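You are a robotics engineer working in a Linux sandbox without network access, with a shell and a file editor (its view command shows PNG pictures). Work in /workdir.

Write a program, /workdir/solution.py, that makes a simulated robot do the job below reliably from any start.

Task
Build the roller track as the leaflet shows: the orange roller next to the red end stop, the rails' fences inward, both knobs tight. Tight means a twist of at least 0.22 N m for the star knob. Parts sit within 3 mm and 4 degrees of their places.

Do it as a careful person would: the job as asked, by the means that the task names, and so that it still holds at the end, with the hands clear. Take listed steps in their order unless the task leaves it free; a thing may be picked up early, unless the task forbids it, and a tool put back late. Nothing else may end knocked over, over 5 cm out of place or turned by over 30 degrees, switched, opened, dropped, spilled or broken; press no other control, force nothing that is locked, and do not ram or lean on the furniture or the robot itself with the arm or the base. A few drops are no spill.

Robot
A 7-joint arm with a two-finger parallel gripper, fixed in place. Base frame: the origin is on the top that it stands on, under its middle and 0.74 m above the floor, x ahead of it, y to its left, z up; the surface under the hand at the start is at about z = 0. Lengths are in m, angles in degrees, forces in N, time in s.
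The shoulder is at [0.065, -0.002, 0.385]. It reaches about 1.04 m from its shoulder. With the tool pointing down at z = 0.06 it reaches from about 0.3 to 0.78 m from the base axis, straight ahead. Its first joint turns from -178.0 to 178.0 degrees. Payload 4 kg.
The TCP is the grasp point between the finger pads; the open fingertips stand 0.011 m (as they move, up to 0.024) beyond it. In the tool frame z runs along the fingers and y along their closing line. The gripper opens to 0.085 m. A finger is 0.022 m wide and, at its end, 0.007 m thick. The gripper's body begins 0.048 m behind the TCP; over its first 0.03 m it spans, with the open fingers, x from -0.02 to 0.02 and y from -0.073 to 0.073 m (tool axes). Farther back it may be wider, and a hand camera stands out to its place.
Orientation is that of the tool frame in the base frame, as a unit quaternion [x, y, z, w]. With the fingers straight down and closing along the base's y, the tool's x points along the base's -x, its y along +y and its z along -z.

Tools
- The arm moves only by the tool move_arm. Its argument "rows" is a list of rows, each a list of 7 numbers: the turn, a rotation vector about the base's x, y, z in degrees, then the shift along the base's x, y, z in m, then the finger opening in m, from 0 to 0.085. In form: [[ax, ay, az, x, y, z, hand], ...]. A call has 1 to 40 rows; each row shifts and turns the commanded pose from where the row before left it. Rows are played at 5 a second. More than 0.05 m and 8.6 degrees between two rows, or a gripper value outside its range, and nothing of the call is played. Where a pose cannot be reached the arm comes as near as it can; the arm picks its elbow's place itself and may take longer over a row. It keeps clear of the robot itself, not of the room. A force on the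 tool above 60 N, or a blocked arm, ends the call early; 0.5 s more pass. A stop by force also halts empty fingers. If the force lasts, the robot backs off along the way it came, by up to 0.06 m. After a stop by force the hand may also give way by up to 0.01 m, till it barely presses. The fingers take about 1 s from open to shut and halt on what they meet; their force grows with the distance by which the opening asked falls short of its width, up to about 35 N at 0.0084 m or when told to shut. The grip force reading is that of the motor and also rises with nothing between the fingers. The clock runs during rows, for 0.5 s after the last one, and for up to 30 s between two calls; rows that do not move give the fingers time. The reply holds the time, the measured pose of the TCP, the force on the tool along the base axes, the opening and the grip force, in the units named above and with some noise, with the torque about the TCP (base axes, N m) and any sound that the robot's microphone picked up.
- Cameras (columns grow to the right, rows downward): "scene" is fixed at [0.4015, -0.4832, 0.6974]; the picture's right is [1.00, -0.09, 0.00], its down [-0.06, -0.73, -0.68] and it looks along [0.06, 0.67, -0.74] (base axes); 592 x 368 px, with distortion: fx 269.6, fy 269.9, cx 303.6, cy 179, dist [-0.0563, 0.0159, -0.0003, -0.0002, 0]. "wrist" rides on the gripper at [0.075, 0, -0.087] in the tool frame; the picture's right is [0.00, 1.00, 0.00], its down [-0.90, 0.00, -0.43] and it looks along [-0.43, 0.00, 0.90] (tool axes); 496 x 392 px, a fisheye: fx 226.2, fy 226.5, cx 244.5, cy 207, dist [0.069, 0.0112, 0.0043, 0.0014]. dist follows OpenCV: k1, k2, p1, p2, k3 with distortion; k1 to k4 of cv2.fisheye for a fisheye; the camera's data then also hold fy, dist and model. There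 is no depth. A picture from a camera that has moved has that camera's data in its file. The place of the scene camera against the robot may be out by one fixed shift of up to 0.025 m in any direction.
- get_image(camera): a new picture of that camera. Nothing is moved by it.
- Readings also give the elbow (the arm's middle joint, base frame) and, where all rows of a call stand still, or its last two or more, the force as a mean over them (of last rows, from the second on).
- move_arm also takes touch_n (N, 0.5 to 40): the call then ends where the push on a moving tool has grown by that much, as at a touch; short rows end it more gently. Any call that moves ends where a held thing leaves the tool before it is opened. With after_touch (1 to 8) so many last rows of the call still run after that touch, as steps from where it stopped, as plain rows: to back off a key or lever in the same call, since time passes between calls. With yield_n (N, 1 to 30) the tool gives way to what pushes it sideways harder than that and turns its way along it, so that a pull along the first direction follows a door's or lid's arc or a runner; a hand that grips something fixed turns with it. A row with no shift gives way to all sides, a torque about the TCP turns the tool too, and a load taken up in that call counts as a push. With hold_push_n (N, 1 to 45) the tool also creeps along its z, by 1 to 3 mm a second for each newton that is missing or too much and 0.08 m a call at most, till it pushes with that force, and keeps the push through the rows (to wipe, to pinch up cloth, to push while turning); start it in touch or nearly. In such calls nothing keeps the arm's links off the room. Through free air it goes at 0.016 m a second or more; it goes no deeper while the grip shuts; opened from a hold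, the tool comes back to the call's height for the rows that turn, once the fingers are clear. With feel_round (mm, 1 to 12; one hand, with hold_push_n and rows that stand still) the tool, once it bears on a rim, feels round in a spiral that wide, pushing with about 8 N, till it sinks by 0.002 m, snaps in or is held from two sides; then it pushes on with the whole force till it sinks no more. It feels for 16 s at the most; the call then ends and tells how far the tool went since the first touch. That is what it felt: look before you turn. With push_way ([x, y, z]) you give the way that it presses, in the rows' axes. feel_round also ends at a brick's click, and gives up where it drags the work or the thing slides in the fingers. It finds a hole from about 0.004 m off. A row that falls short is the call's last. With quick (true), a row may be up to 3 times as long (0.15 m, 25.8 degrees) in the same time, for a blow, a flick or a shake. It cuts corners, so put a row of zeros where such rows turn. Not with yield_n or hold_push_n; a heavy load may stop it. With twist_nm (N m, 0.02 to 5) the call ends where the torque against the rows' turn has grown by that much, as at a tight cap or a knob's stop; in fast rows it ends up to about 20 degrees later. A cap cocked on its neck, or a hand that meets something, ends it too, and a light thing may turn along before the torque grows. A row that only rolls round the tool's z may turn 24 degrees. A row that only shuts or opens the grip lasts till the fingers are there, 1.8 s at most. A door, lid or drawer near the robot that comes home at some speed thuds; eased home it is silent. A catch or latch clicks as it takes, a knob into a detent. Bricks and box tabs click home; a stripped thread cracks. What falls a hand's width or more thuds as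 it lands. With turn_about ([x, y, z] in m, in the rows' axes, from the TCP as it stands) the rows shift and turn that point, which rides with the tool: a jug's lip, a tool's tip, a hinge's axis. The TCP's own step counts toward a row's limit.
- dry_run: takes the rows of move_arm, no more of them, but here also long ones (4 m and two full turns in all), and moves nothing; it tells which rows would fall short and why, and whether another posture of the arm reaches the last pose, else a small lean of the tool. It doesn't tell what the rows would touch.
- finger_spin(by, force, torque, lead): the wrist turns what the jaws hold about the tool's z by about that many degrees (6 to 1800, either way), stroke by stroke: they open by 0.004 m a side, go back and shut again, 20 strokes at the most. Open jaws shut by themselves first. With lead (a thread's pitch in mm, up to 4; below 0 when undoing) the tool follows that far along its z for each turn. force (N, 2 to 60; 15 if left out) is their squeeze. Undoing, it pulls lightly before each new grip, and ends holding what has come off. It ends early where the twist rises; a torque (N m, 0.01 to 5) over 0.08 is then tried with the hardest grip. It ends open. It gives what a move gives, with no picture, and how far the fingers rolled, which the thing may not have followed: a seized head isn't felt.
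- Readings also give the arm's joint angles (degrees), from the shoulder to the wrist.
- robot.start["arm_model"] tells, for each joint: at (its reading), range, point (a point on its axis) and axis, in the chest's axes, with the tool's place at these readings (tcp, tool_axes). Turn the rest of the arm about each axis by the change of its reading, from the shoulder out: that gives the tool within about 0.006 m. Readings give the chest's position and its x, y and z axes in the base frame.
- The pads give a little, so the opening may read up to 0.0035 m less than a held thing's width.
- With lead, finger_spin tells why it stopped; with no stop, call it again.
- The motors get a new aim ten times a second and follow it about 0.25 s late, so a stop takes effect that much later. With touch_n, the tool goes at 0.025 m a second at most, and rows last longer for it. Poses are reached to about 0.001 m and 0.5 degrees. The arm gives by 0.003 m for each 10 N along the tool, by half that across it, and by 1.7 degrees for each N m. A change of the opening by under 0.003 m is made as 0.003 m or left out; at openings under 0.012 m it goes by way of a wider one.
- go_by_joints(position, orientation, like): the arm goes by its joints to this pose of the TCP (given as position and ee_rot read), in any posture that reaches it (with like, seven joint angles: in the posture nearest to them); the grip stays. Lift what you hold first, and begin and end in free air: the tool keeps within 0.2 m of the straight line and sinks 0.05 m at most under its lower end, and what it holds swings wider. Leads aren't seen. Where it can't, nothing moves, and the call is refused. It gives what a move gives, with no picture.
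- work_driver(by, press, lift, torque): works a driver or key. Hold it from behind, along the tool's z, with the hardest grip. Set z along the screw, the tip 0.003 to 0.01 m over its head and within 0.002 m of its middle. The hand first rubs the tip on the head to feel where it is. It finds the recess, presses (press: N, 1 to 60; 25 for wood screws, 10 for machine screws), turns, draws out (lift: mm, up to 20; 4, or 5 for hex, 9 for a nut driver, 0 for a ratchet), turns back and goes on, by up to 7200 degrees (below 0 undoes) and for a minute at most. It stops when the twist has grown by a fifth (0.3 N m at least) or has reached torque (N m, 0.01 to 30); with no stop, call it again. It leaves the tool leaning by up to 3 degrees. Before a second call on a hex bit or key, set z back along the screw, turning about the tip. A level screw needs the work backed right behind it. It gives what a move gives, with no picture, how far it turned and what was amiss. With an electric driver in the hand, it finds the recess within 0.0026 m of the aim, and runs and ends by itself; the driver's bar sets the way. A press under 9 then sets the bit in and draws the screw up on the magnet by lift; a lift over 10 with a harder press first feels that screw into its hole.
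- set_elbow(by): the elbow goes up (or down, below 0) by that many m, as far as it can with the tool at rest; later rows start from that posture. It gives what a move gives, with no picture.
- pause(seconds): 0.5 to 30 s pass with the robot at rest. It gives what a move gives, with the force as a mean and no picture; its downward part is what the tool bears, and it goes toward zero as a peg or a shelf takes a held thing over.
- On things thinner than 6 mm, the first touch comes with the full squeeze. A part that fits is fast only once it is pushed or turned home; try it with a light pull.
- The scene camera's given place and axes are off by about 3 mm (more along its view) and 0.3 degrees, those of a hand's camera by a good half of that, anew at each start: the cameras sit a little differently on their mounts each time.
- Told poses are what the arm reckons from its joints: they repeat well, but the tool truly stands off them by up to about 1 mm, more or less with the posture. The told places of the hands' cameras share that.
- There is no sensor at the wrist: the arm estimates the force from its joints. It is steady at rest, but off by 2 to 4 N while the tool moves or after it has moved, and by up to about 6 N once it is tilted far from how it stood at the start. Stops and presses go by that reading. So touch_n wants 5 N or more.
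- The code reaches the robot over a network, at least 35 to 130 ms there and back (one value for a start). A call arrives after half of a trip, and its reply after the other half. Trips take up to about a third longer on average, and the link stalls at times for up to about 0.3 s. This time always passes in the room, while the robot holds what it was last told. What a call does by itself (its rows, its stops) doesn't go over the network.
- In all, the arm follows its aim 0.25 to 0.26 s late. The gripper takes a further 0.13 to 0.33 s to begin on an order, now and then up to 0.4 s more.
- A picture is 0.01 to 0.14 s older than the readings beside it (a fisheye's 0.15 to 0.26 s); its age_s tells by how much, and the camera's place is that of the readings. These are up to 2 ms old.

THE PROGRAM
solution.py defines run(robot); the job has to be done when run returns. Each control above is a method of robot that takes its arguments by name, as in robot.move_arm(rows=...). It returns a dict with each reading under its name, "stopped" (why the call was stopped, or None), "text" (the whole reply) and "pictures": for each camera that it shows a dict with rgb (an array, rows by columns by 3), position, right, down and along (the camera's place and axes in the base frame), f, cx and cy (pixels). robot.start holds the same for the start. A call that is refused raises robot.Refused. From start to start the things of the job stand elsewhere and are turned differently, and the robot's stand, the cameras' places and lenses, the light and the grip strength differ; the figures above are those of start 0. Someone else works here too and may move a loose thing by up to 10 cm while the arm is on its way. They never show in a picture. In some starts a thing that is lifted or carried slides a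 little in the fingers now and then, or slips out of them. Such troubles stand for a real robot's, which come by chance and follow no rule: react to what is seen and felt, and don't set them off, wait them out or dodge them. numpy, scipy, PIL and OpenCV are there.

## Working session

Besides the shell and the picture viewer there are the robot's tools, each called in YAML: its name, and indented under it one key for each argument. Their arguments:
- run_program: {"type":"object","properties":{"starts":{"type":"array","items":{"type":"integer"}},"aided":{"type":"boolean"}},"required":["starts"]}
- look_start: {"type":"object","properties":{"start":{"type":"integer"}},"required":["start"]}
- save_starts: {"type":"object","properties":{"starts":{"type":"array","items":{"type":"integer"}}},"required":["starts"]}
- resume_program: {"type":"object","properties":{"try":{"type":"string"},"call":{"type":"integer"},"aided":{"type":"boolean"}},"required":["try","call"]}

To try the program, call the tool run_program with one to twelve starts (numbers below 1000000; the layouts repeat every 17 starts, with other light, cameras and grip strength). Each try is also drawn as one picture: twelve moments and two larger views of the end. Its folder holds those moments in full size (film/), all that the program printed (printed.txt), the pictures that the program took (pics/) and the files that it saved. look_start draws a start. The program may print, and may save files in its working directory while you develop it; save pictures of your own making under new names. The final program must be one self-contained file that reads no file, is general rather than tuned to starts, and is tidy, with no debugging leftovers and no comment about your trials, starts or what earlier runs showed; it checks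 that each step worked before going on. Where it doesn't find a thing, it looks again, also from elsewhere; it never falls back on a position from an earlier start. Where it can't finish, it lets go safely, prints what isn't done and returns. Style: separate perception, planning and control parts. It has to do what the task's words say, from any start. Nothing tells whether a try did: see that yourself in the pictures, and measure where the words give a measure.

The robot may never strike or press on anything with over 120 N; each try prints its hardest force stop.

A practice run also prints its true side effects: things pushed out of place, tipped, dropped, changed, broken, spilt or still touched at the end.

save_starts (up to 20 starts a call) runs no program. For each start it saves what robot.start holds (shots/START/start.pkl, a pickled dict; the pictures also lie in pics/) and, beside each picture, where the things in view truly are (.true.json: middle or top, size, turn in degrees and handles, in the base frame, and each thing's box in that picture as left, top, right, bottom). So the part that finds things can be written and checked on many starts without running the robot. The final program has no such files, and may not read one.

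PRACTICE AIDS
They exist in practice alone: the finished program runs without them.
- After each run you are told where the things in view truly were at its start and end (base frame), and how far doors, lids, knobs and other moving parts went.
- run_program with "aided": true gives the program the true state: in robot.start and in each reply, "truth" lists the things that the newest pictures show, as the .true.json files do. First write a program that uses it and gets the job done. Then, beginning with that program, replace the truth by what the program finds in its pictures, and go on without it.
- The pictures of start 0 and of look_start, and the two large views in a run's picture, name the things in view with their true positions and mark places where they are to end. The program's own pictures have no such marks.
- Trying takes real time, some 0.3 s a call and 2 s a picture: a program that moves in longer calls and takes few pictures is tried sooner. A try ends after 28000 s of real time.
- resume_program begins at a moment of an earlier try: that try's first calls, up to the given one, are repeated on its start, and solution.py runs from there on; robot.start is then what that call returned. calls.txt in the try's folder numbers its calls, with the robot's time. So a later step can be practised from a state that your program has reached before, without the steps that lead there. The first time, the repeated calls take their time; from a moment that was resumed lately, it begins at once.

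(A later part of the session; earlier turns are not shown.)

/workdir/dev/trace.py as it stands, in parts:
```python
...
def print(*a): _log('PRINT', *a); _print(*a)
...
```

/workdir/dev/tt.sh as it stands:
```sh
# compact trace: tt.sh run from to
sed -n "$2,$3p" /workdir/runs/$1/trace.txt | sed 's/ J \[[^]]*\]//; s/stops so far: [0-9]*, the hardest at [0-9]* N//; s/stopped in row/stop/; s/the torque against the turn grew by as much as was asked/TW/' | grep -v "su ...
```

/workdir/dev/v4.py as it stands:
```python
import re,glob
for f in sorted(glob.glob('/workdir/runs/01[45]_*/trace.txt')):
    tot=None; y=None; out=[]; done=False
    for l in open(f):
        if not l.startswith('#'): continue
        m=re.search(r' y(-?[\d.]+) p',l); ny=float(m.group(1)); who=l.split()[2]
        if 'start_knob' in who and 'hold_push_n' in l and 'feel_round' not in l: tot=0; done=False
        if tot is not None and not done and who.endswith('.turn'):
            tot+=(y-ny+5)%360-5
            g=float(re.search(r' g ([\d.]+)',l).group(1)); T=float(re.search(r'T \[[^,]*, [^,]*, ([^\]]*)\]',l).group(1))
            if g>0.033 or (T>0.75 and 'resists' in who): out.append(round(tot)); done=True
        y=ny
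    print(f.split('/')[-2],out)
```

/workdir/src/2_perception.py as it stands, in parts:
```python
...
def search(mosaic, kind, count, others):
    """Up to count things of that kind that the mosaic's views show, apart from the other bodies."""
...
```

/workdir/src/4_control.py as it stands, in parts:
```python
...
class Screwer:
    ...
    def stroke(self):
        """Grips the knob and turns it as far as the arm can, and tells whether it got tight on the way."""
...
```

```bash
cd /workdir && sed -n 194,275p runs/015_start111/trace.txt | sed 's/ J \[[^]]*\]//; s/stops so far: [0-9]*, the hardest at [0-9]* N//; s/stopped in row/stop/; s/the torque against the turn grew by as much as was asked/TW/' | grep -v "set_opening\|follow" | cut -c1-220; python3 dev/v4.py
```

```text
#175 269.5 tighten.tighten.feel_to 1 ['touch_n'] [0.2283, 0.1561, 0.1057] y72.5 p7.8 r-0.1 F [-0.6, 0.6, 1.1] T [-0.26, -0.19, 0.15] g 0.0492 0.0 miss [-0.2  0.1  0.   0.2 -0.2 -0.2]
#177 273.1 tighten.stroke.turn 6 ['quick', 'twist_nm'] [0.2321, 0.1489, 0.1057] y-17.8 p7.6 r-0.3 F [5.9, -9.5, 2.7] T [-0.55, -0.22, 0.14] g 0.0324 19.7 miss [ 2.4 -4.4  0.  -0.4 -0.3 -0.5]
#181 280.6 tighten.stroke.turn 8 ['quick', 'twist_nm'] [0.2287, 0.1498, 0.1052] y-17.9 p7.9 r0.0 F [-3.8, 0.0, -0.3] T [-0.38, 0.03, -0.06] g 0.0324 19.8 miss [ 0.4 -0.2 -0.2  0.  -0.1 -0.5]
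#185 288.2 tighten.stroke.turn 8 ['quick', 'twist_nm'] [0.229, 0.1498, 0.1051] y-17.9 p8.1 r-0.1 F [0.2, -3.9, -0.5] T [-0.03, -0.2, 0.0] g 0.0324 19.5 miss [ 0.5 -0.2  0.2 -0.1  0.2 -0.5]
#189 295.0 tighten.stroke.turn 8 ['quick', 'twist_nm'] [0.2295, 0.1496, 0.1046] y-17.7 p7.9 r-0.1 F [-1.8, 1.2, -0.8] T [-0.38, -0.18, -0.06] g 0.0324 19.9 miss [ 0.9 -0.4  0.1 -0.1 -0.1 -0.4]
#193 302.5 tighten.stroke.turn 8 ['quick', 'twist_nm'] [0.2286, 0.1499, 0.1039] y-18.2 p8.2 r-0.2 F [-3.6, 0.8, -0.3] T [-0.36, -0.28, 0.05] g 0.0324 19.6 miss [ 0.3  0.1 -0.2 -0.1  0.3 -0.8]
#197 310.6 tighten.stroke.turn 8 ['quick', 'twist_nm'] [0.2293, 0.1497, 0.1029] y-17.6 p8.1 r0.0 F [1.4, -1.1, -3.0] T [-0.23, -0.3, -0.05] g 0.0324 19.8 miss [ 0.9 -0.3 -0.8  0.1  0.1 -0.3]
#201 318.9 tighten.stroke.turn 8 ['quick', 'twist_nm'] [0.2288, 0.1499, 0.104] y-17.6 p8.2 r-0.1 F [-1.9, 1.4, 2.7] T [-0.59, -0.3, 0.14] g 0.0324 19.7 miss [ 0.4 -0.1  0.7 -0.   0.3 -0.3]
#205 328.4 tighten.stroke.turn 16 ['twist_nm'] [0.229, 0.1496, 0.102] y-17.5 p7.8 r-0.0 F [-0.8, 0.6, -0.4] T [-0.28, -0.15, -0.11] g 0.0324 19.9 miss [ 0.5 -0.5 -0.9 -0.1 -0.2 -0.2]
#209 337.0 tighten.stroke.turn 16 ['twist_nm'] [0.2282, 0.1499, 0.1027] y-17.6 p8.1 r-0.1 F [-3.8, 0.4, 3.6] T [-0.19, -0.36, 0.1] g 0.0324 20.2 miss [-0.4  0.1  0.3 -0.1  0.1 -0.3]
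#213 347.6 tighten.stroke.turn 16 ['twist_nm'] [0.2287, 0.15, 0.1011] y-17.9 p8.3 r0.2 F [-1.1, 2.7, -3.7] T [-0.67, -0.15, -0.11] g 0.0324 19.9 miss [-0.   0.2 -0.9  0.3  0.2 -0.5]
#217 358.4 tighten.stroke.turn 16 ['twist_nm'] [0.229, 0.1494, 0.1019] y-18.0 p8.0 r0.1 F [-4.0, 4.8, -0.5] T [-0.31, -0.27, 0.1] g 0.0324 19.9 miss [ 0.5 -0.5  0.3  0.1  0.  -0.6]
#221 368.9 tighten.stroke.turn 16 ['twist_nm'] [0.2281, 0.15, 0.1009] y-17.2 p8.1 r-0.2 F [-6.0, 2.8, 0.1] T [-0.47, -0.42, 0.02] g 0.0324 20.4 miss [-0.4  0.4 -0.7 -0.1  0.2  0.2]
#225 378.6 tighten.stroke.turn 16 ['twist_nm'] [0.2291, 0.15, 0.1014] y-17.6 p7.9 r-0.1 F [-1.5, 2.3, -3.6] T [-0.5, -0.17, -0.04] g 0.0324 20.1 miss [ 0.7  0.2 -0.2 -0.1 -0.1 -0.3]
#229 387.8 tighten.stroke.turn 16 ['twist_nm'] [0.2281, 0.1501, 0.1014] y-17.6 p8.0 r-0.2 F [-6.0, 1.9, -0.6] T [-0.44, -0.36, -0.05] g 0.0324 20.4 miss [-0.4 -0.1 -0.2 -0.2  0.1 -0.3]
#233 396.8 tighten.stroke.turn 16 ['twist_nm'] [0.2283, 0.1502, 0.1018] y-17.2 p8.2 r-0.1 F [-4.9, 3.1, 2.7] T [-0.24, -0.43, 0.11] g 0.0324 19.7 miss [-0.1  0.2  0.2 -0.   0.3  0.2]
#237 405.8 tighten.stroke.turn 16 ['twist_nm'] [0.2284, 0.15, 0.1009] y-17.6 p8.3 r0.1 F [-4.3, 5.3, 0.6] T [-0.57, -0.48, -0.09] g 0.0324 20.3 miss [-0.  -0.1 -0.7  0.2  0.2 -0.3]
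#241 414.8 tighten.stroke.turn 16 ['twist_nm'] [0.2282, 0.15, 0.1014] y-17.9 p8.2 r-0.1 F [-5.7, 3.0, 0.0] T [-0.47, -0.37, -0.09] g 0.0324 20.1 miss [-0.4 -0.1 -0.2 -0.1  0.3 -0.5]
#245 419.5 tighten.leave.look.shoot.rest 0  [0.2358, 0.148, 0.1561] y-17.9 p8.1 r-0.0 F [-0.7, 0.8, -1.8] T [-0.13, -0.07, -0.16] g 0.0852 0.0
    fit79 v42 inspect.locate_frame frame s0.64 n349 moved [ 0.13 -0.33  0.92  0.2   0.02 -0.24] at [329.3 154.2   3.4] -90.1
    fit80 v42 leave.inspect knob s0.61 n102 moved [ 0.67  0.41 -1.3   0.   -0.13 -0.65] at [227.5 150.9  50.2] -18.0
PRINT Setback: the knob does not get tight
#247 420.9 let_go 1  [0.2356, 0.148, 0.1592] y-17.9 p8.1 r-0.0 F [-0.9, 1.2, -2.2] T [-0.17, -0.26, -0.22] g 0.0852 0.2 miss [-0.2  0.  -0.7  0.   0.   0. ]
#249 428.3 tighten.tighten.feel_to 1 ['touch_n'] [0.2264, 0.156, 0.103] y102.0 p7.8 r0.0 F [-1.4, 0.8, 0.8] T [-0.15, -0.31, -0.06] g 0.0492 0.0 miss [-0.5 -0.9  0.4  0.2  0.1  0. ]
#251 436.1 tighten.stroke.turn 15 ['twist_nm'] [0.232, 0.151, 0.1028] y0.5 p7.6 r-0.4 F [-1.8, 0.4, 0.7] T [-0.24, -0.24, -0.35] g 0.0324 19.4 stop 14: the torque grew by the amount asked miss [ 3.4 -2.5  0.2 -0.5 -0.4 1
#252 437.1 tighten.tighten.stroke.resists.rest 0  [0.232, 0.151, 0.1028] y0.8 p7.6 r-0.4 F [-1.6, 0.5, -1.1] T [-0.61, -0.24, -0.08] g 0.0324 19.9
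#253 437.9 stroke.resists.turn 1  [0.2319, 0.1507, 0.1028] y-2.6 p7.4 r-0.4 F [8.4, -8.8, 0.1] T [-0.62, -0.43, 0.44] g 0.0324 19.8 miss [ 3.3 -3.3  0.2 -0.4 -0.5  1. ]
014_start0 [2141, 2138]
014_start15 []
014_start4 [2126, 2129]
014_start5 []
015_start103 [2123, 2128]
015_start104 [2131, 2134]
015_start105 [2134]
015_start108 [2146, 2140]
015_start109 [2135, 2132]
015_start110 [2132, 2137]
015_start111 [2131, 2135]
015_start112 [2142, 2142]
015_start113 [2136, 2133]
015_start114 []
015_start115 [2140, 2134]
015_start116 []
```

```bash
cd /workdir && cat > dev/tq.sh <<'EOF'
# tightening lines where the fingers are prised or near: tq.sh run
grep "stroke\.\(turn\|resists\)\|resists\.\|PRINT\|stroke.set_opening" /workdir/runs/$1/trace.txt | sed 's/ J \[[^]]*\]//; s/stops so far: [0-9]*, the hardest at [0-9]* N//; s/stopped in row/stop/; s/the torque grew by the amount asked/TW/; s/miss.*//; s/tighten\.//g; s/\[0\.[0-9]*, -\?0\.[0-9]*, /[/' 
EOF
sh dev/tq.sh 015_start111 | sed -n 32,62p; echo; sh dev/tq.sh 015_start105 | grep -B3 -A3 "g 0.03[3-9]" | head -90
```

```text
#237 405.8 stroke.turn 16 ['twist_nm'] [0.1009] y-17.6 p8.3 r0.1 F [-4.3, 5.3, 0.6] T [-0.57, -0.48, -0.09] g 0.0324 20.3 
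#240 410.6 stroke.set_opening 1  [0.1017] y102.4 p8.1 r-0.0 F [0.4, 0.6, -0.3] T [-0.11, -0.26, -0.13] g 0.0324 19.7 
#241 414.8 stroke.turn 16 ['twist_nm'] [0.1014] y-17.9 p8.2 r-0.1 F [-5.7, 3.0, 0.0] T [-0.47, -0.37, -0.09] g 0.0324 20.1 
PRINT Setback: the knob does not get tight
#250 430.0 stroke.set_opening 1  [0.1032] y102.0 p7.8 r0.0 F [-3.4, 1.0, 1.7] T [-0.3, -0.21, -0.12] g 0.0324 20.2 
#251 436.1 stroke.turn 15 ['twist_nm'] [0.1028] y0.5 p7.6 r-0.4 F [-1.8, 0.4, 0.7] T [-0.24, -0.24, -0.35] g 0.0324 19.4 stop 14: TW 
#252 437.1 stroke.resists.rest 0  [0.1028] y0.8 p7.6 r-0.4 F [-1.6, 0.5, -1.1] T [-0.61, -0.24, -0.08] g 0.0324 19.9
#253 437.9 stroke.resists.turn 1  [0.1028] y-2.6 p7.4 r-0.4 F [8.4, -8.8, 0.1] T [-0.62, -0.43, 0.44] g 0.0324 19.8 
#254 438.9 stroke.resists.rest 0  [0.1027] y-3.0 p7.4 r-0.4 F [7.6, -7.9, 0.0] T [-0.8, -0.54, 0.5] g 0.0324 19.7
#255 439.7 stroke.resists.turn 1  [0.1029] y-6.6 p7.4 r-0.4 F [8.9, -8.2, -0.1] T [-0.7, -0.31, 0.42] g 0.0324 19.9 
#256 440.7 stroke.resists.rest 0  [0.1029] y-7.0 p7.3 r-0.4 F [8.6, -8.6, 0.3] T [-0.71, -0.3, 0.19] g 0.0324 19.5
#257 441.5 stroke.resists.turn 1  [0.1029] y-10.3 p7.6 r-0.3 F [5.6, -9.0, -0.5] T [-0.57, -0.26, 0.36] g 0.0328 20.4 
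#258 442.6 stroke.resists.rest 0  [0.1029] y-10.7 p7.5 r-0.4 F [6.0, -7.8, 1.2] T [-0.89, 0.01, 0.26] g 0.0328 19.3
#259 443.3 stroke.resists.turn 1  [0.1027] y-14.0 p7.5 r-0.3 F [5.4, -7.8, -0.5] T [-0.81, -0.36, 0.59] g 0.0328 19.9 
#260 444.4 stroke.resists.rest 0  [0.1027] y-14.6 p7.5 r-0.3 F [5.6, -7.7, 2.1] T [-0.93, -0.22, 0.5] g 0.0328 19.7
#261 445.1 stroke.resists.turn 1  [0.1026] y-18.0 p7.6 r-0.3 F [5.7, -7.1, -1.3] T [-0.86, -0.32, 0.57] g 0.0332 19.8 
#262 446.2 stroke.resists.rest 0  [0.1026] y-18.3 p7.6 r-0.3 F [5.4, -8.0, 0.8] T [-0.88, -0.29, 0.47] g 0.0332 19.7
#263 446.9 stroke.resists.turn 1  [0.1027] y-21.9 p7.7 r-0.3 F [5.3, -8.6, 0.1] T [-0.25, -0.25, 0.6] g 0.034 19.5 
#266 452.8 stroke.set_opening 1  [0.1029] y97.3 p8.0 r-0.3 F [0.6, -0.3, -0.4] T [-0.48, -0.61, 0.4] g 0.034 19.8 
#267 456.7 stroke.turn 15 ['twist_nm'] [0.103] y-17.6 p8.0 r-0.1 F [-0.2, -1.1, -0.3] T [-0.39, -0.09, 0.02] g 0.0332 19.5 
#270 461.8 stroke.set_opening 1  [0.1028] y102.4 p8.0 r0.1 F [-0.7, 0.7, -0.1] T [-0.43, -0.15, -0.26] g 0.0332 19.6 
#271 462.7 stroke.turn 16 ['twist_nm'] [0.1027] y99.4 p8.2 r0.3 F [-0.4, 1.2, 1.5] T [-0.54, 0.01, 0.06] g 0.0324 19.6 stop 2: TW 
#272 463.8 stroke.resists.rest 0  [0.1027] y99.2 p8.1 r0.3 F [-1.4, 1.7, 0.2] T [-0.59, -0.49, 0.1] g 0.0324 19.6
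#273 464.6 stroke.resists.turn 1  [0.1026] y96.7 p8.0 r-0.0 F [-0.8, 1.5, -0.1] T [-0.33, -0.3, 0.54] g 0.0332 19.7 
#274 465.6 stroke.resists.rest 0  [0.1026] y95.9 p7.8 r0.1 F [-0.9, 2.6, -0.2] T [-0.47, -0.63, 0.26] g 0.0336 19.9
#275 466.4 stroke.resists.turn 1  [0.1025] y92.6 p7.9 r0.1 F [-0.4, 1.8, 0.3] T [-0.4, -0.27, 0.69] g 0.0344 19.6 
#276 467.4 stroke.resists.rest 0  [0.1025] y91.8 p7.8 r0.3 F [0.3, 0.6, -0.1] T [-0.36, -0.33, 0.11] g 0.0344 19.2
#277 468.2 stroke.resists.turn 1  [0.1023] y88.5 p7.5 r-0.1 F [-0.4, 0.1, 0.4] T [-0.11, -0.22, 0.66] g 0.0352 19.7 
#278 469.3 stroke.resists.rest 0  [0.1022] y87.7 p7.5 r-0.2 F [0.8, 1.0, -0.4] T [0.07, -0.01, 0.06] g 0.0352 19.7
#279 470.8 stroke.resists.turn 1  [0.1023] y83.8 p7.7 r-0.2 F [-0.7, -0.7, -0.3] T [-0.35, -0.52, 0.28] g 0.036 19.7 
#280 471.8 stroke.resists.rest 0  [0.1024] y83.8 p7.7 r-0.2 F [0.4, -1.5, -0.3] T [-0.16, -0.21, -0.02] g 0.036 19.7

#218 409.8 stroke.resists.rest 0  [0.0984] y-65.1 p0.1 r0.1 F [2.2, 0.2, 0.3] T [0.08, 0.54, 0.05] g 0.0328 21.7
#219 410.6 stroke.resists.turn 1  [0.0985] y-68.6 p0.1 r-0.1 F [0.6, -0.5, 0.2] T [0.0, 0.53, 0.33] g 0.0328 21.8 
#220 411.6 stroke.resists.rest 0  [0.0985] y-69.0 p0.1 r-0.2 F [-2.8, -0.2, 0.2] T [-0.17, 0.11, 0.54] g 0.0328 21.5
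#221 412.4 stroke.resists.turn 1  [0.0985] y-72.5 p0.2 r-0.1 F [-1.9, -1.0, -0.4] T [-0.18, 0.08, 0.72] g 0.0331 22.3 
#222 413.5 stroke.resists.rest 0  [0.0986] y-73.1 p0.2 r0.0 F [-2.7, -1.3, -0.3] T [-0.12, -0.04, 0.64] g 0.0331 22.2
#223 414.2 stroke.resists.turn 1  [0.0985] y-76.6 p0.0 r-0.2 F [-1.4, -2.4, -0.2] T [0.06, 0.25, 0.49] g 0.0341 22.4 
#226 421.7 stroke.set_opening 1  [0.0989] y162.4 p-0.2 r0.1 F [-1.1, -2.8, 1.3] T [-0.02, 0.36, 0.2] g 0.0345 21.2 
#227 422.6 stroke.turn 30 ['twist_nm'] [0.0991] y161.6 p0.1 r-0.0 F [1.3, -2.7, -0.8] T [0.35, -0.02, -0.03] g 0.0345 22.0 stop 2: TW 
#228 423.7 stroke.resists.rest 0  [0.0991] y161.9 p0.1 r-0.0 F [2.4, -2.6, -0.7] T [0.43, -0.06, 0.07] g 0.0345 21.9
#229 424.4 stroke.resists.turn 1  [0.0987] y159.1 p0.3 r-0.1 F [4.5, -3.0, -0.7] T [0.39, 0.09, 0.58] g 0.0348 22.4 
#230 425.5 stroke.resists.rest 0  [0.0986] y158.5 p0.2 r-0.0 F [5.6, -1.7, -0.4] T [-0.03, 0.52, 0.31] g 0.0352 22.0
#231 426.4 stroke.resists.turn 1  [0.0988] y154.7 p0.1 r-0.0 F [2.1, 0.5, -1.4] T [0.14, 0.44, 0.5] g 0.036 21.9 
#232 427.4 stroke.resists.rest 0  [0.0988] y154.2 p0.1 r-0.0 F [1.7, 1.9, -1.5] T [0.17, 0.36, 0.08] g 0.036 21.5
#233 428.2 stroke.resists.turn 1  [0.0987] y150.8 p0.1 r-0.1 F [2.9, 0.1, -2.0] T [0.32, 0.33, 0.5] g 0.0364 22.7 
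#234 429.3 stroke.resists.rest 0  [0.0986] y150.2 p-0.0 r-0.1 F [2.5, -0.1, -2.1] T [0.46, 0.21, 0.19] g 0.0364 22.2
#235 430.1 stroke.resists.turn 1  [0.0985] y146.8 p-0.1 r-0.2 F [3.0, 1.5, -1.4] T [0.22, 0.43, 0.58] g 0.0368 22.3 
#236 431.1 stroke.resists.rest 0  [0.0985] y146.2 p-0.1 r-0.2 F [2.9, 2.2, -2.0] T [0.31, 0.31, 0.22] g 0.0368 22.0
#237 431.9 stroke.resists.turn 1  [0.0985] y142.6 p0.2 r-0.1 F [2.7, 0.5, -2.5] T [0.32, 0.18, 0.31] g 0.0372 21.8 
#238 433.0 stroke.resists.rest 0  [0.0983] y142.0 p0.3 r0.0 F [3.0, -0.2, -2.6] T [-0.01, 0.51, 0.09] g 0.0372 21.7
#239 433.7 stroke.resists.turn 1  [0.0983] y138.3 p0.3 r0.0 F [2.8, 0.2, -2.3] T [0.19, 0.31, 0.15] g 0.0372 21.5 
#240 435.6 stroke.turn 26 ['twist_nm'] [0.0987] y99.7 p-0.2 r-0.0 F [1.4, -2.6, 0.7] T [0.29, 0.3, -0.07] g 0.0345 21.2 stop 7: TW 
#241 436.6 stroke.resists.rest 0  [0.0987] y99.9 p-0.1 r0.1 F [2.2, -3.8, 0.6] T [0.24, 0.26, -0.09] g 0.0345 22.1
#242 437.4 stroke.resists.turn 1  [0.0987] y96.8 p0.0 r-0.2 F [4.9, -3.6, -0.8] T [0.34, 0.13, 0.69] g 0.0352 21.7 
#243 438.5 stroke.resists.rest 0  [0.0987] y96.5 p-0.1 r-0.1 F [4.4, -3.7, -0.8] T [0.31, -0.01, 0.59] g 0.0352 21.7
#244 439.3 stroke.resists.turn 1  [0.0985] y93.0 p-0.1 r-0.2 F [4.6, -1.2, -0.7] T [0.47, 0.06, 0.56] g 0.036 21.7 
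#245 440.4 stroke.resists.rest 0  [0.0985] y92.8 p-0.2 r-0.2 F [4.2, -1.4, -0.8] T [0.39, -0.04, 0.44] g 0.036 21.7
#246 441.2 stroke.resists.turn 1  [0.0986] y89.0 p-0.3 r0.0 F [5.7, -1.0, -1.1] T [0.5, 0.06, 0.6] g 0.0364 22.1 
#247 442.2 stroke.resists.rest 0  [0.0986] y88.8 p-0.3 r0.0 F [5.6, -1.1, -1.1] T [0.59, 0.19, 0.41] g 0.0364 22.1
#248 443.0 stroke.resists.turn 1  [0.0987] y84.9 p-0.2 r0.0 F [6.0, -0.6, -1.3] T [0.3, 0.2, 0.38] g 0.0368 21.3 
#249 444.1 stroke.resists.rest 0  [0.0987] y84.6 p-0.3 r0.0 F [5.6, -1.0, -1.4] T [0.26, 0.17, 0.27] g 0.0368 21.5
#250 444.8 stroke.resists.turn 1  [0.0986] y80.5 p-0.2 r-0.3 F [7.8, 0.3, -1.5] T [0.33, 0.32, 0.27] g 0.0372 22.3 
#251 445.9 stroke.resists.rest 0  [0.0986] y80.2 p-0.2 r-0.3 F [7.2, 0.4, -1.4] T [0.35, 0.25, 0.22] g 0.0372 22.0
#252 446.8 stroke.resists.turn 1  [0.0988] y76.6 p-0.4 r-0.2 F [6.7, 0.9, -2.3] T [0.36, 0.19, 0.42] g 0.0372 22.1 
#253 452.1 stroke.turn 19 ['twist_nm'] [0.0992] y-70.0 p0.1 r0.1 F [4.4, 2.0, -1.0] T [-0.3, 0.3, -0.19] g 0.0335 22.1 
PRINT Setback: the knob does not get tight
#262 470.5 stroke.set_opening 1  [0.1001] y165.5 p0.1 r-0.1 F [2.0, 5.9, 1.1] T [-0.06, -0.14, -0.28] g 0.0324 22.0 
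#263 471.4 stroke.turn 30 ['twist_nm'] [0.1001] y165.3 p0.3 r-0.2 F [0.1, 1.8, -0.4] T [-0.2, -0.02, 0.36] g 0.0324 21.6 stop 2: TW 
#264 472.4 stroke.resists.rest 0  [0.1001] y165.1 p0.3 r-0.2 F [0.3, 2.2, 1.0] T [-0.32, 0.29, 0.1] g 0.0324 21.6
#265 473.3 stroke.resists.turn 1  [0.0999] y162.1 p0.1 r-0.0 F [1.2, 1.1, 3.6] T [-0.23, 0.24, 0.78] g 0.0331 21.8 
#266 474.4 stroke.resists.rest 0  [0.0998] y161.4 p0.1 r-0.0 F [0.3, 0.5, 3.2] T [-0.04, -0.02, 0.59] g 0.0335 21.5
#267 475.1 stroke.resists.turn 1  [0.0995] y157.9 p0.1 r-0.0 F [-0.1, 0.8, 3.2] T [-0.15, 0.09, 0.66] g 0.0345 21.5 
#268 476.2 stroke.resists.rest 0  [0.0995] y157.2 p0.1 r-0.0 F [-1.0, 0.8, 1.5] T [0.06, -0.11, 0.16] g 0.0345 21.8
#269 477.0 stroke.resists.turn 1  [0.0993] y153.7 p0.1 r-0.0 F [0.7, 1.0, -0.2] T [-0.23, 0.12, 0.61] g 0.0352 22.5 
#270 478.1 stroke.resists.rest 0  [0.0993] y153.1 p0.1 r0.1 F [1.3, 1.8, -0.8] T [-0.4, 0.3, 0.21] g 0.0352 22.0
#271 478.8 stroke.resists.turn 1  [0.0991] y149.7 p0.1 r0.1 F [0.7, 0.0, -0.9] T [0.1, -0.09, 0.37] g 0.036 21.9 
#272 479.9 stroke.resists.rest 0  [0.099] y149.1 p0.1 r0.1 F [0.3, -1.1, -0.3] T [0.15, -0.04, 0.4] g 0.036 21.8
#273 480.7 stroke.resists.turn 1  [0.0988] y145.6 p0.0 r0.1 F [-1.0, -1.0, 0.0] T [-0.13, 0.15, 0.45] g 0.0364 22.2 
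#274 481.7 stroke.resists.rest 0  [0.0988] y145.0 p-0.0 r0.4 F [-2.0, -1.7, 0.4] T [-0.11, 0.16, 0.36] g 0.0368 21.7
#275 482.5 stroke.resists.turn 1  [0.0987] y141.4 p0.1 r0.1 F [-0.4, 0.1, -1.4] T [-0.13, -0.05, 0.4] g 0.0372 21.8 
#276 491.9 stroke.turn 27 ['twist_nm'] [0.0991] y-71.4 p0.0 r-0.2 F [-0.1, -3.0, -0.9] T [0.12, 0.24, -0.09] g 0.0341 21.7 
#279 499.1 stroke.set_opening 1  [0.0994] y168.6 p0.1 r-0.2 F [2.1, 3.5, -0.6] T [0.08, 0.25, -0.09] g 0.0341 21.9 
#280 500.2 stroke.turn 31 ['twist_nm'] [0.0995] y162.5 p0.1 r-0.0 F [2.9, 2.7, 1.1] T [-0.37, 0.24, 0.11] g 0.0324 21.6 stop 3: TW 
#281 501.3 stroke.resists.rest 0  [0.0995] y162.4 p0.1 r0.1 F [2.5, 1.4, 0.4] T [0.03, -0.22, 0.14] g 0.0324 21.7
#282 502.0 stroke.resists.turn 1  [0.0993] y159.4 p0.1 r-0.0 F [2.7, 2.4, 0.8] T [-0.23, 0.05, 0.71] g 0.0335 22.5 
#283 503.1 stroke.resists.rest 0  [0.0992] y158.8 p0.1 r-0.0 F [1.2, 1.8, 0.7] T [-0.03, -0.24, 0.52] g 0.0335 21.8
#284 503.9 stroke.resists.turn 1  [0.0991] y155.2 p-0.0 r-0.2 F [1.1, 3.8, 1.1] T [-0.34, 0.23, 0.57] g 0.0345 22.4 
#285 504.9 stroke.resists.rest 0  [0.099] y154.7 p-0.2 r-0.2 F [0.6, 3.8, 0.9] T [-0.26, 0.1, 0.44] g 0.0345 21.6
#286 505.7 stroke.resists.turn 1  [0.0989] y151.0 p0.2 r-0.1 F [2.2, 4.9, 0.6] T [-0.08, 0.16, 0.56] g 0.0352 21.8 
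#287 506.8 stroke.resists.rest 0  [0.0989] y150.5 p0.3 r0.1 F [2.2, 5.1, 0.6] T [-0.06, 0.16, 0.25] g 0.0356 22.1
#288 507.6 stroke.resists.turn 1  [0.0988] y147.0 p-0.2 r0.1 F [2.9, 4.7, -0.6] T [-0.09, 0.43, 0.6] g 0.036 22.2 
#289 508.6 stroke.resists.rest 0  [0.0986] y146.6 p-0.3 r-0.0 F [2.2, 4.8, -0.6] T [0.07, 0.19, 0.17] g 0.036 22.1
#290 509.4 stroke.resists.turn 1  [0.0986] y142.8 p-0.3 r-0.1 F [2.8, 4.1, -0.5] T [-0.07, 0.28, 0.54] g 0.0368 21.7 
#291 510.4 stroke.resists.rest 0  [0.0985] y142.3 p-0.3 r-0.1 F [2.2, 3.9, -0.6] T [0.11, 0.07, 0.22] g 0.0368 21.0
#292 511.2 stroke.resists.turn 1  [0.0984] y139.0 p-0.0 r-0.1 F [3.1, 4.6, -0.2] T [-0.14, 0.47, 0.33] g 0.0372 21.2 
#293 518.4 stroke.turn 27 ['twist_nm'] [0.099] y-71.0 p-0.1 r0.5 F [3.2, 0.9, -0.5] T [0.02, 0.24, -0.01] g 0.0345 21.6 
#296 525.3 stroke.set_opening 1  [0.099] y169.2 p-0.1 r-0.1 F [1.3, -0.3, -0.8] T [0.67, 0.23, -0.09] g 0.0345 22.0 
#297 526.4 stroke.turn 31 ['twist_nm'] [0.0988] y160.5 p0.1 r-0.0 F [2.4, 0.4, 0.8] T [0.19, 0.23, 0.22] g 0.0324 21.8 stop 3: TW 
#298 527.5 stroke.resists.rest 0  [0.0988] y160.4 p0.1 r0.1 F [2.0, -0.9, -0.4] T [0.33, -0.08, 0.26] g 0.0324 22.0
#299 528.3 stroke.resists.turn 1  [0.0989] y157.2 p0.4 r0.3 F [5.0, -1.2, -0.5] T [0.17, 0.09, 0.73] g 0.0335 21.3 
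#300 529.3 stroke.resists.rest 0  [0.099] y156.7 p0.3 r0.3 F [4.1, -1.5, -0.4] T [0.33, -0.09, 0.49] g 0.0335 22.2
#301 530.3 stroke.resists.turn 1  [0.0986] y153.3 p0.1 r-0.0 F [0.7, 0.7, 0.4] T [0.05, 0.29, 0.58] g 0.0345 22.0 
#302 531.3 stroke.resists.rest 0  [0.0986] y152.7 p0.0 r0.1 F [-0.2, 1.8, -0.4] T [0.18, 0.17, 0.54] g 0.0348 22.1
#303 532.1 stroke.resists.turn 1  [0.0986] y149.3 p-0.1 r0.0 F [1.7, 1.0, 0.1] T [0.26, 0.15, 0.6] g 0.0352 21.4 
#304 533.1 stroke.resists.rest 0  [0.0987] y148.7 p-0.1 r0.1 F [2.1, 1.1, 0.1] T [-0.02, 0.54, 0.38] g 0.0356 21.8
#305 533.9 stroke.resists.turn 1  [0.0986] y145.0 p-0.1 r-0.1 F [1.9, 1.3, 0.2] T [0.14, 0.32, 0.42] g 0.036 21.4 
#306 535.0 stroke.resists.rest 0  [0.0986] y144.5 p-0.1 r0.0 F [1.8, 1.3, 0.7] T [0.11, 0.44, 0.4] g 0.036 22.0
#307 535.8 stroke.resists.turn 1  [0.0987] y140.7 p-0.0 r-0.1 F [1.7, 3.1, -0.8] T [0.23, 0.23, 0.5] g 0.0368 22.0 
#308 536.8 stroke.resists.rest 0  [0.0988] y140.4 p-0.1 r-0.1 F [1.7, 3.4, -0.7] T [0.03, 0.39, 0.37] g 0.0368 22.5
#309 537.8 stroke.resists.turn 1  [0.0988] y136.8 p0.1 r-0.1 F [1.3, 4.1, -0.7] T [0.06, -0.06, 0.49] g 0.0372 21.5 
#310 545.6 stroke.turn 26 ['twist_nm'] [0.0994] y-70.9 p0.1 r0.3 F [5.4, 2.2, -0.3] T [0.04, 0.4, -0.05] g 0.0348 21.4 
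#313 553.4 stroke.set_opening 1  [0.0991] y169.0 p-0.1 r0.1 F [1.1, -1.9, 1.8] T [-0.11, 0.15, -0.37] g 0.0348 21.6 
#314 554.6 stroke.turn 31 ['twist_nm'] [0.099] y155.9 p0.5 r0.0 F [1.9, -0.9, 0.6] T [0.26, 0.02, 0.12] g 0.0335 18.9 stop 4: TW 
#315 555.7 stroke.resists.rest 0  [0.099] y156.3 p0.4 r0.0 F [3.1, -0.7, 0.7] T [0.02, 0.3, 0.35] g 0.0331 18.6
#316 556.4 stroke.resists.turn 1  [0.0992] y153.1 p-0.1 r-0.1 F [3.9, -0.5, 0.5] T [0.19, 0.22, 0.61] g 0.0341 20.3 
#317 557.5 stroke.resists.rest 0  [0.0991] y152.7 p-0.2 r-0.1 F [4.6, 1.6, 0.4] T [0.08, 0.5, 0.27] g 0.0345 20.3
#318 558.3 stroke.resists.turn 1  [0.0991] y148.9 p-0.0 r-0.1 F [2.3, 1.8, 0.0] T [0.27, 0.3, 0.65] g 0.0352 21.8 
#319 559.3 stroke.resists.rest 0  [0.0991] y148.4 p0.0 r-0.0 F [1.8, 1.3, 0.8] T [0.24, 0.25, 0.59] g 0.0352 22.0
#320 560.1 stroke.resists.turn 1  [0.0989] y144.9 p-0.2 r-0.2 F [2.1, 2.2, 0.8] T [0.16, 0.22, 0.59] g 0.036 21.9 
#321 561.1 stroke.resists.rest 0  [0.0989] y144.5 p-0.3 r-0.1 F [2.1, 2.5, 0.5] T [0.28, 0.19, 0.26] g 0.036 21.5
#322 561.9 stroke.resists.turn 1  [0.0988] y141.1 p-0.2 r-0.2 F [1.9, 1.7, 0.6] T [0.22, 0.28, 0.43] g 0.0364 21.7 
```

```bash
cd /workdir && for r in 014_start5 014_start15 015_start116 015_start109 015_start103; do echo == $r; sh dev/tq.sh $r | grep -B2 -A1 "g 0.03[3-9]" | head -22; done
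```

```text
== 014_start5
== 014_start15
== 015_start116
== 015_start109
#278 464.5 stroke.resists.turn 1  [0.0998] y-34.3 p18.0 r0.1 F [-3.2, 2.6, 1.9] T [0.13, 0.26, 0.99] g 0.0328 24.9 
#279 465.6 stroke.resists.rest 0  [0.0997] y-34.9 p18.2 r0.2 F [-4.0, 4.1, 0.6] T [0.06, -0.24, 0.76] g 0.0328 24.3
#280 466.3 stroke.resists.turn 1  [0.0997] y-38.1 p18.2 r0.3 F [-0.5, -0.4, 1.0] T [0.11, 0.24, 1.03] g 0.0335 24.8 
#283 471.5 stroke.set_opening 1  [0.0995] y80.8 p17.9 r-0.0 F [-2.2, -1.5, -0.3] T [0.37, 0.31, 0.57] g 0.0335 24.9 
#284 472.3 stroke.turn 15 ['twist_nm'] [0.0996] y81.4 p18.0 r0.1 F [0.7, -1.5, 2.8] T [0.05, -0.06, -0.01] g 0.0335 25.3 stop 1: TW 
#285 473.4 stroke.resists.rest 0  [0.0996] y81.8 p18.0 r0.2 F [-0.6, -2.6, -0.2] T [0.6, 0.72, 0.46] g 0.0333 24.7
#286 474.1 stroke.resists.turn 1  [0.0994] y78.6 p18.2 r0.1 F [-0.3, -0.8, -1.0] T [0.21, 0.38, 0.99] g 0.0341 24.2 
#287 475.2 stroke.resists.rest 0  [0.0994] y77.8 p18.2 r0.0 F [-0.2, 0.3, -1.2] T [0.06, 0.28, 1.09] g 0.0343 24.8
#315 522.5 stroke.set_opening 1  [0.1013] y104.5 p-0.2 r-0.1 F [0.8, -1.0, 0.0] T [0.22, -0.25, 0.17] g 0.0325 25.3 
== 015_start103
#261 430.8 stroke.turn 15 ['twist_nm'] [0.0996] y101.0 p18.6 r0.5 F [-1.9, -1.0, -0.9] T [0.0, -0.94, 0.76] g 0.0328 28.1 stop 3: TW 
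#262 431.8 stroke.resists.rest 0  [0.0996] y100.9 p18.5 r0.4 F [-1.7, -3.1, -1.0] T [0.14, 0.18, 0.72] g 0.0328 27.8
#263 432.6 stroke.resists.turn 1  [0.0996] y98.1 p17.7 r-0.1 F [-5.8, 0.9, -1.2] T [0.21, -0.49, 1.23] g 0.0336 28.1 
#264 433.6 stroke.resists.rest 0  [0.0995] y97.1 p17.5 r0.0 F [-4.2, 1.1, -0.8] T [0.44, 0.0, 0.61] g 0.0336 27.5
#292 481.0 stroke.set_opening 1  [0.1024] y114.9 p0.1 r0.1 F [-4.3, -1.4, 3.1] T [0.09, -0.11, 0.29] g 0.0325 27.7 
--
#335 597.0 stroke.resists.turn 1  [0.0977] y-99.7 p0.3 r0.1 F [-1.6, 2.7, 1.3] T [-0.09, -0.47, 0.94] g 0.0328 28.1 
#336 598.1 stroke.resists.rest 0  [0.0976] y-100.1 p0.2 r0.1 F [1.4, 0.4, -0.5] T [0.45, -0.03, 0.36] g 0.0328 28.3
#337 598.9 stroke.resists.turn 1  [0.0976] y-103.4 p0.0 r0.0 F [0.1, 1.6, 0.2] T [0.46, -0.01, 0.79] g 0.0333 27.9 
PRINT Setback: the knob does not get tight
--
#349 619.7 stroke.resists.turn 1  [0.0985] y135.0 p-0.1 r0.1 F [0.9, -2.5, 2.9] T [-0.08, 0.15, 0.89] g 0.0325 27.5 
#350 620.7 stroke.resists.rest 0  [0.0985] y134.4 p0.0 r0.1 F [1.5, -0.7, 2.3] T [-0.1, 0.28, 0.58] g 0.0328 27.9
#351 621.5 stroke.resists.turn 1  [0.0981] y131.2 p0.1 r-0.0 F [0.1, -1.6, 3.4] T [0.06, 0.08, 0.99] g 0.0336 27.5 
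#352 622.6 stroke.resists.rest 0  [0.098] y130.5 p0.0 r0.1 F [-1.4, -0.5, 4.2] T [0.05, -0.46, 0.62] g 0.0336 28.2
PRINT The roller track is built.
```

```bash
cd /workdir && for r in 014_start5 014_start15 015_start116; do echo == $r; sh dev/tq.sh $r | grep -B3 "resists" | grep -v set_opening | cut -c1-150 | tail -32; done; grep -h -o "g 0.032[0-9] [0-9.]*" runs/01[45]*/trace.txt | awk '{print $2}' | sort | uniq -c
```

```text
== 014_start5
== 014_start15
== 015_start116
#204 363.4 stroke.turn 31 ['twist_nm'] [0.0976] y-59.2 p0.1 r-0.1 F [1.2, 2.8, -4.0] T [-0.17, 0.21, 0.24] g 0.0324 24.8 
#208 379.3 stroke.turn 31 ['twist_nm'] [0.0988] y-43.3 p-0.1 r0.0 F [-3.8, -1.9, -1.4] T [0.34, -0.47, 0.01] g 0.0324 25.2 stop 30: TW 
#209 380.4 stroke.resists.rest 0  [0.0988] y-43.1 p-0.1 r0.1 F [-2.6, -1.9, -1.5] T [0.35, -0.52, 0.21] g 0.0324 25.5
#210 381.2 stroke.resists.turn 1  [0.0988] y-46.1 p-0.1 r0.2 F [-0.2, 1.7, 0.2] T [0.07, -0.16, 0.51] g 0.0324 25.3 
#211 382.3 stroke.resists.rest 0  [0.0988] y-46.5 p0.0 r0.1 F [-0.7, 2.5, 1.5] T [-0.01, 0.36, 0.28] g 0.0324 24.9
#212 383.2 stroke.resists.turn 1  [0.0988] y-50.1 p0.2 r0.1 F [-1.1, 1.1, 1.8] T [0.1, 0.11, 0.57] g 0.0324 24.6 
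#213 384.3 stroke.resists.rest 0  [0.0988] y-50.4 p0.3 r0.0 F [-0.4, 1.6, -0.6] T [0.29, 0.31, 0.29] g 0.0324 25.0
#214 385.1 stroke.resists.turn 1  [0.0988] y-54.1 p0.4 r0.0 F [-0.9, 3.2, 0.6] T [0.08, 0.35, 0.59] g 0.0324 24.8 
#215 386.2 stroke.resists.rest 0  [0.0988] y-54.5 p0.5 r-0.0 F [-2.3, 2.3, 2.4] T [0.04, 0.06, 0.59] g 0.0324 24.5
#216 387.1 stroke.resists.turn 1  [0.0988] y-57.6 p0.2 r0.0 F [-1.1, 3.9, 1.2] T [-0.17, -0.12, 0.71] g 0.0329 24.7 
#217 388.2 stroke.resists.rest 0  [0.0987] y-58.2 p0.4 r0.0 F [0.9, 4.2, 0.3] T [-0.21, 0.83, 0.66] g 0.0329 24.6
--
#274 523.5 stroke.turn 31 ['twist_nm'] [0.0968] y-81.6 p-0.3 r0.3 F [2.1, -2.0, 0.4] T [-0.12, -0.03, 0.02] g 0.0324 25.4 
#278 536.8 stroke.turn 31 ['twist_nm'] [0.097] y-69.6 p-0.3 r0.4 F [0.7, -0.6, 0.0] T [0.13, -0.07, -0.14] g 0.0324 24.6 stop 30: TW 
#279 537.9 stroke.resists.rest 0  [0.0969] y-69.3 p-0.2 r0.3 F [-0.4, -1.8, 0.4] T [0.47, -0.12, -0.03] g 0.0324 24.0
#280 538.7 stroke.resists.turn 1  [0.0969] y-72.2 p-0.0 r0.2 F [1.1, -1.5, -0.6] T [-0.1, -0.26, 0.46] g 0.0324 24.5 
#281 539.9 stroke.resists.rest 0  [0.0969] y-72.5 p0.1 r0.2 F [2.0, -1.6, -1.0] T [-0.03, 0.43, 0.29] g 0.0324 24.9
#282 540.7 stroke.resists.turn 1  [0.097] y-76.2 p-0.1 r0.2 F [0.1, -4.9, -1.2] T [0.48, 0.1, 0.39] g 0.0324 24.6 
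#283 541.8 stroke.resists.rest 0  [0.097] y-76.6 p-0.1 r0.1 F [-2.9, -3.9, -2.3] T [0.14, -0.16, 0.57] g 0.0324 25.4
#284 542.7 stroke.resists.turn 1  [0.097] y-79.9 p-0.1 r0.1 F [0.9, -4.0, 1.1] T [0.24, 0.07, 0.69] g 0.0329 24.7 
#285 543.8 stroke.resists.rest 0  [0.097] y-80.5 p-0.2 r0.1 F [0.0, -4.3, 0.2] T [0.47, 0.47, 0.63] g 0.0329 25.2
#286 544.7 stroke.resists.turn 1  [0.0971] y-83.7 p-0.2 r-0.0 F [1.7, -6.4, -0.1] T [0.51, 0.57, 0.58] g 0.0329 24.9 
#287 545.8 stroke.resists.rest 0  [0.0971] y-84.1 p-0.2 r-0.0 F [0.3, -5.1, 1.0] T [0.03, -0.16, 0.58] g 0.0329 24.6
    203 0.0323
    463 0.0324
    300 0.0325
     27 0.0326
      8 0.0327
    113 0.0328
      8 0.0329
```

```bash
cd /workdir && cat > dev/v7.py <<'EOF'
import re,glob,numpy as np,collections
rows=[]
for f in sorted(glob.glob('/workdir/runs/01[45]_*/trace.txt')):
    tot=None; y=None
    for l in open(f):
        if not l.startswith('#'): continue
        m=re.search(r' y(-?[\d.]+) p(-?[\d.]+)',l); ny=float(m.group(1)); p=float(m.group(2)); who=l.split()[2]
        if 'start_knob' in who and 'hold_push_n' in l and 'feel_round' not in l: tot=0
        if tot is not None and who.endswith('.turn'):
            tot+=(y-ny+5)%360-5
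            g=float(re.search(r' g ([\d.]+)',l).group(1)); T=float(re.search(r'T \[[^,]*, [^,]*, ([^\]]*)\]',l).group(1)); gf=float(re.search(r' g [\d.]+ ([\d.]+)',l).group(1))
            rows.append((tot,T,g,p,'resists' in who,gf))
        y=ny
R=np.array(rows)
for name,sel in (('nudge',R[:,4]==1),('stroke',R[:,4]==0)):
  for lo,hi in ((0,2000),(2000,2080),(2080,2095),(2095,2105),(2105,2110),(2110,2115),(2115,2120),(2120,2125),(2125,2130),(2130,2135),(2135,2140),(2140,2150)):
    for pl,ph in ((-5,4),(4,40)):
        s=R[sel&(R[:,0]>lo)&(R[:,0]<=hi)&(R[:,3]>pl)&(R[:,3]<=ph)]
        if len(s): print(name,lo,hi,'pitch' if pl>0 else 'up   ',len(s),'T %.2f sd %.2f max %.2f  g %.1f max %.1f'%(s[:,1].mean(),s[:,1].std(),s[:,1].max(),s[:,2].mean()*1e3,s[:,2].max()*1e3))
EOF
python3 dev/v7.py
```

```text
nudge 0 2000 up    6 T 0.29 sd 0.07 max 0.40  g 32.3 max 32.3
nudge 2110 2115 pitch 1 T -0.10 sd 0.00 max -0.10  g 32.5 max 32.5
nudge 2115 2120 up    3 T 0.45 sd 0.22 max 0.69  g 32.3 max 32.4
nudge 2115 2120 pitch 3 T 0.38 sd 0.06 max 0.44  g 32.5 max 32.5
nudge 2120 2125 up    14 T 0.45 sd 0.15 max 0.67  g 32.4 max 32.5
nudge 2120 2125 pitch 3 T 0.52 sd 0.18 max 0.77  g 32.6 max 32.8
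nudge 2125 2130 up    26 T 0.50 sd 0.20 max 0.88  g 32.4 max 32.9
nudge 2125 2130 pitch 4 T 0.59 sd 0.04 max 0.64  g 32.5 max 32.8
nudge 2130 2135 up    28 T 0.58 sd 0.23 max 0.94  g 32.6 max 33.1
nudge 2130 2135 pitch 5 T 0.66 sd 0.08 max 0.79  g 32.7 max 33.2
nudge 2135 2140 up    24 T 0.71 sd 0.21 max 1.02  g 32.9 max 34.8
nudge 2135 2140 pitch 6 T 0.67 sd 0.18 max 0.99  g 32.8 max 34.0
nudge 2140 2150 up    32 T 0.88 sd 0.23 max 1.26  g 33.5 max 36.4
nudge 2140 2150 pitch 6 T 0.93 sd 0.17 max 1.23  g 33.5 max 34.1
stroke 0 2000 up    161 T 0.03 sd 0.10 max 0.30  g 32.4 max 32.8
stroke 0 2000 pitch 80 T -0.00 sd 0.15 max 0.26  g 32.5 max 32.8
stroke 2000 2080 pitch 5 T -0.01 sd 0.10 max 0.15  g 32.4 max 32.5
stroke 2105 2110 pitch 1 T 0.12 sd 0.00 max 0.12  g 32.5 max 32.5
stroke 2110 2115 pitch 1 T -0.35 sd 0.00 max -0.35  g 32.4 max 32.4
stroke 2115 2120 up    10 T -0.05 sd 0.14 max 0.17  g 32.4 max 32.5
stroke 2120 2125 up    5 T -0.32 sd 0.13 max -0.14  g 32.4 max 32.5
stroke 2125 2130 up    5 T -0.34 sd 0.24 max -0.03  g 32.4 max 32.5
stroke 2125 2130 pitch 2 T -0.09 sd 0.13 max 0.04  g 32.5 max 32.5
stroke 2130 2135 pitch 1 T -0.29 sd 0.00 max -0.29  g 32.4 max 32.4
stroke 2135 2140 up    14 T -0.28 sd 0.25 max 0.08  g 32.6 max 34.5
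stroke 2135 2140 pitch 1 T 0.76 sd 0.00 max 0.76  g 32.8 max 32.8
stroke 2140 2150 pitch 2 T 0.15 sd 0.17 max 0.32  g 33.0 max 33.5
```

```bash
cd /workdir && grep -n -B6 -A2 "slipped out" runs/01[345]*/trace.txt | cut -c1-330 | sed 's/ J \[[^]]*\]//'; ls runs/014_start5 runs/014_start15; tail -3 runs/014_start5/trace.txt runs/014_start15/trace.txt | cut -c1-250
```

```text
runs/014_start5/trace.txt-409-#413 736.9 take.look.shoot.rest 0  [0.252, -0.3456, 0.0842] y-80.7 p21.2 r-0.3 F [0.4, 1.4, 1.1] T [-0.17, 0.1, -0.1] g 0.0504 0.0 stops so far: 2, the hardest at 60 N
runs/014_start5/trace.txt-410-    fit246 v173 confirm.refit knob s0.89 n102 moved [ 0.16  0.69 -0.06 -0.   -0.01 -0.15] at [ 248.7 -326.9   -0.3] 39.1
runs/014_start5/trace.txt-411-#415 739.2 take.feel_to 1 ['touch_n'] [0.249, -0.3326, 0.0509] y-80.6 p21.0 r0.2 F [-1.8, 2.3, 2.9] T [-0.3, -0.3, 0.02] g 0.0504 0.0 stops so far: 2, the hardest at 60 N miss [-0.5  0.4 -0.1  0.1 -0.3  0.2]
runs/014_start5/trace.txt-412-#416 741.1 take.set_opening 1  [0.2492, -0.3326, 0.051] y-80.8 p21.0 r0.1 F [-1.5, 2.6, 3.6] T [-0.3, -0.26, 0.03] g 0.0324 34.9 stops so far: 2, the hardest at 60 N miss [-0.3  0.4  0.   0.1 -0.2  0. ]
runs/014_start5/trace.txt-413-#417 742.1 take.follow 2  [0.2489, -0.333, 0.0956] y-80.8 p21.0 r0.1 F [0.3, 2.3, -0.7] T [-0.2, 0.06, -0.1] g 0.0324 34.9 stops so far: 2, the hardest at 60 N miss [-0.3 -0.4 -0.4  0.   0.   0. ]
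runs/014_start5/trace.txt-414-#418 745.8 aim.travel.follow 34  [0.3326, -0.0567, 0.1624] y-13.4 p20.9 r-0.1 F [-0.7, -0.5, -0.6] T [0.2, -0.28, -0.05] g 0.0 12.8 heard: thud stops so far: 2, the hardest at 60 N stopped in row 16: the held thing left the tool
runs/014_start5/trace.txt:415:PRINT Setback: the knob slipped out of the fingers
runs/014_start5/trace.txt-416-#419 747.2 let_go.set_opening 1  [0.3322, -0.0567, 0.1624] y-13.4 p20.9 r-0.1 F [-2.4, -1.5, 1.3] T [0.35, -0.67, -0.27] g 0.012 0.0 stops so far: 2, the hardest at 60 N miss [-0.4  0.   0.   0.   0.   0. ]
runs/014_start5/trace.txt-417-#420 748.0 let_go 1  [0.3322, -0.0567, 0.1624] y-13.4 p20.9 r-0.1 F [-2.3, -1.6, 1.2] T [0.35, -0.66, -0.28] g 0.012 0.0 stops so far: 2, the hardest at 60 N miss [0. 0. 0. 0. 0. 0.]
runs/014_start5/trace.txt:418:PRINT Stopped: the knob slipped out of the fingers
runs/014_start5/trace.txt-419-PRINT Not done: right knob not fitted, left knob not fitted
runs/014_start5/trace.txt-420-real time 846.7733798027039 cpu 80.759290744
--
runs/015_start109/trace.txt-172-#155 231.5 take.look.shoot.rest 0  [0.3248, -0.3343, 0.0842] y-34.0 p11.8 r0.1 F [-0.3, -0.4, -1.0] T [0.12, 0.19, 0.11] g 0.0504 0.1
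runs/015_start109/trace.txt-173-    fit76 v39 confirm.refit knob s0.95 n99 moved [-0.68  0.95 -0.71  0.   -0.   -0.07] at [ 315. -328.   -1.] 26.0
runs/015_start109/trace.txt-174-#157 233.7 take.feel_to 1 ['touch_n'] [0.3173, -0.3295, 0.0487] y-34.0 p11.9 r0.1 F [-0.3, -0.8, 0.7] T [0.27, 0.05, 0.3] g 0.0504 0.1 miss [-0.2  0.4 -0.5  0.1 -0.1  0. ]
runs/015_start109/trace.txt-175-#158 235.1 take.set_opening 1  [0.3175, -0.3297, 0.0494] y-34.0 p11.9 r0.1 F [-0.2, -1.2, 0.6] T [0.27, 0.03, 0.08] g 0.0325 25.0 miss [-0.   0.2  0.2  0.1 -0.1  0. ]
runs/015_start109/trace.txt-176-#159 236.1 take.follow 2  [0.3169, -0.329, 0.0948] y-34.0 p11.8 r0.1 F [-0.3, -1.1, -1.9] T [0.21, 0.13, -0.1] g 0.0325 23.9 miss [-0.6  0.7  0.4 -0.  -0.1 -0. ]
runs/015_start109/trace.txt-177-#160 238.2 aim.travel.follow 26  [0.3735, -0.1817, 0.157] y-9.8 p12.1 r-0.3 F [0.0, -0.7, -0.7] T [0.0, -0.06, 0.02] g 0.0 13.0 heard: thud stopped in row 8: the held thing left the tool
runs/015_start109/trace.txt:178:PRINT Setback: the knob slipped out of the fingers
runs/015_start109/trace.txt-179-#161 239.4 let_go.set_opening 1  [0.3733, -0.1817, 0.1571] y-9.7 p12.0 r-0.3 F [0.1, -0.9, -0.9] T [0.18, 0.13, 0.12] g 0.012 0.1 miss [-0.2  0.   0.1  0.  -0.1  0.1]
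runs/015_start109/trace.txt-180-#162 240.2 let_go 1  [0.3733, -0.1816, 0.159] y-9.7 p12.0 r-0.3 F [-0.3, -0.4, -1.1] T [0.08, 0.17, 0.0] g 0.012 0.0 miss [ 0.   0.1 -0.4  0.   0.   0. ]
runs/014_start15:
calls.txt
film
film.png
pics
printed.txt
solution.py
trace.pkl
trace.txt

runs/014_start5:
calls.txt
film
film.png
pics
printed.txt
solution.py
trace.pkl
trace.txttail: option used in invalid context -- 3
```

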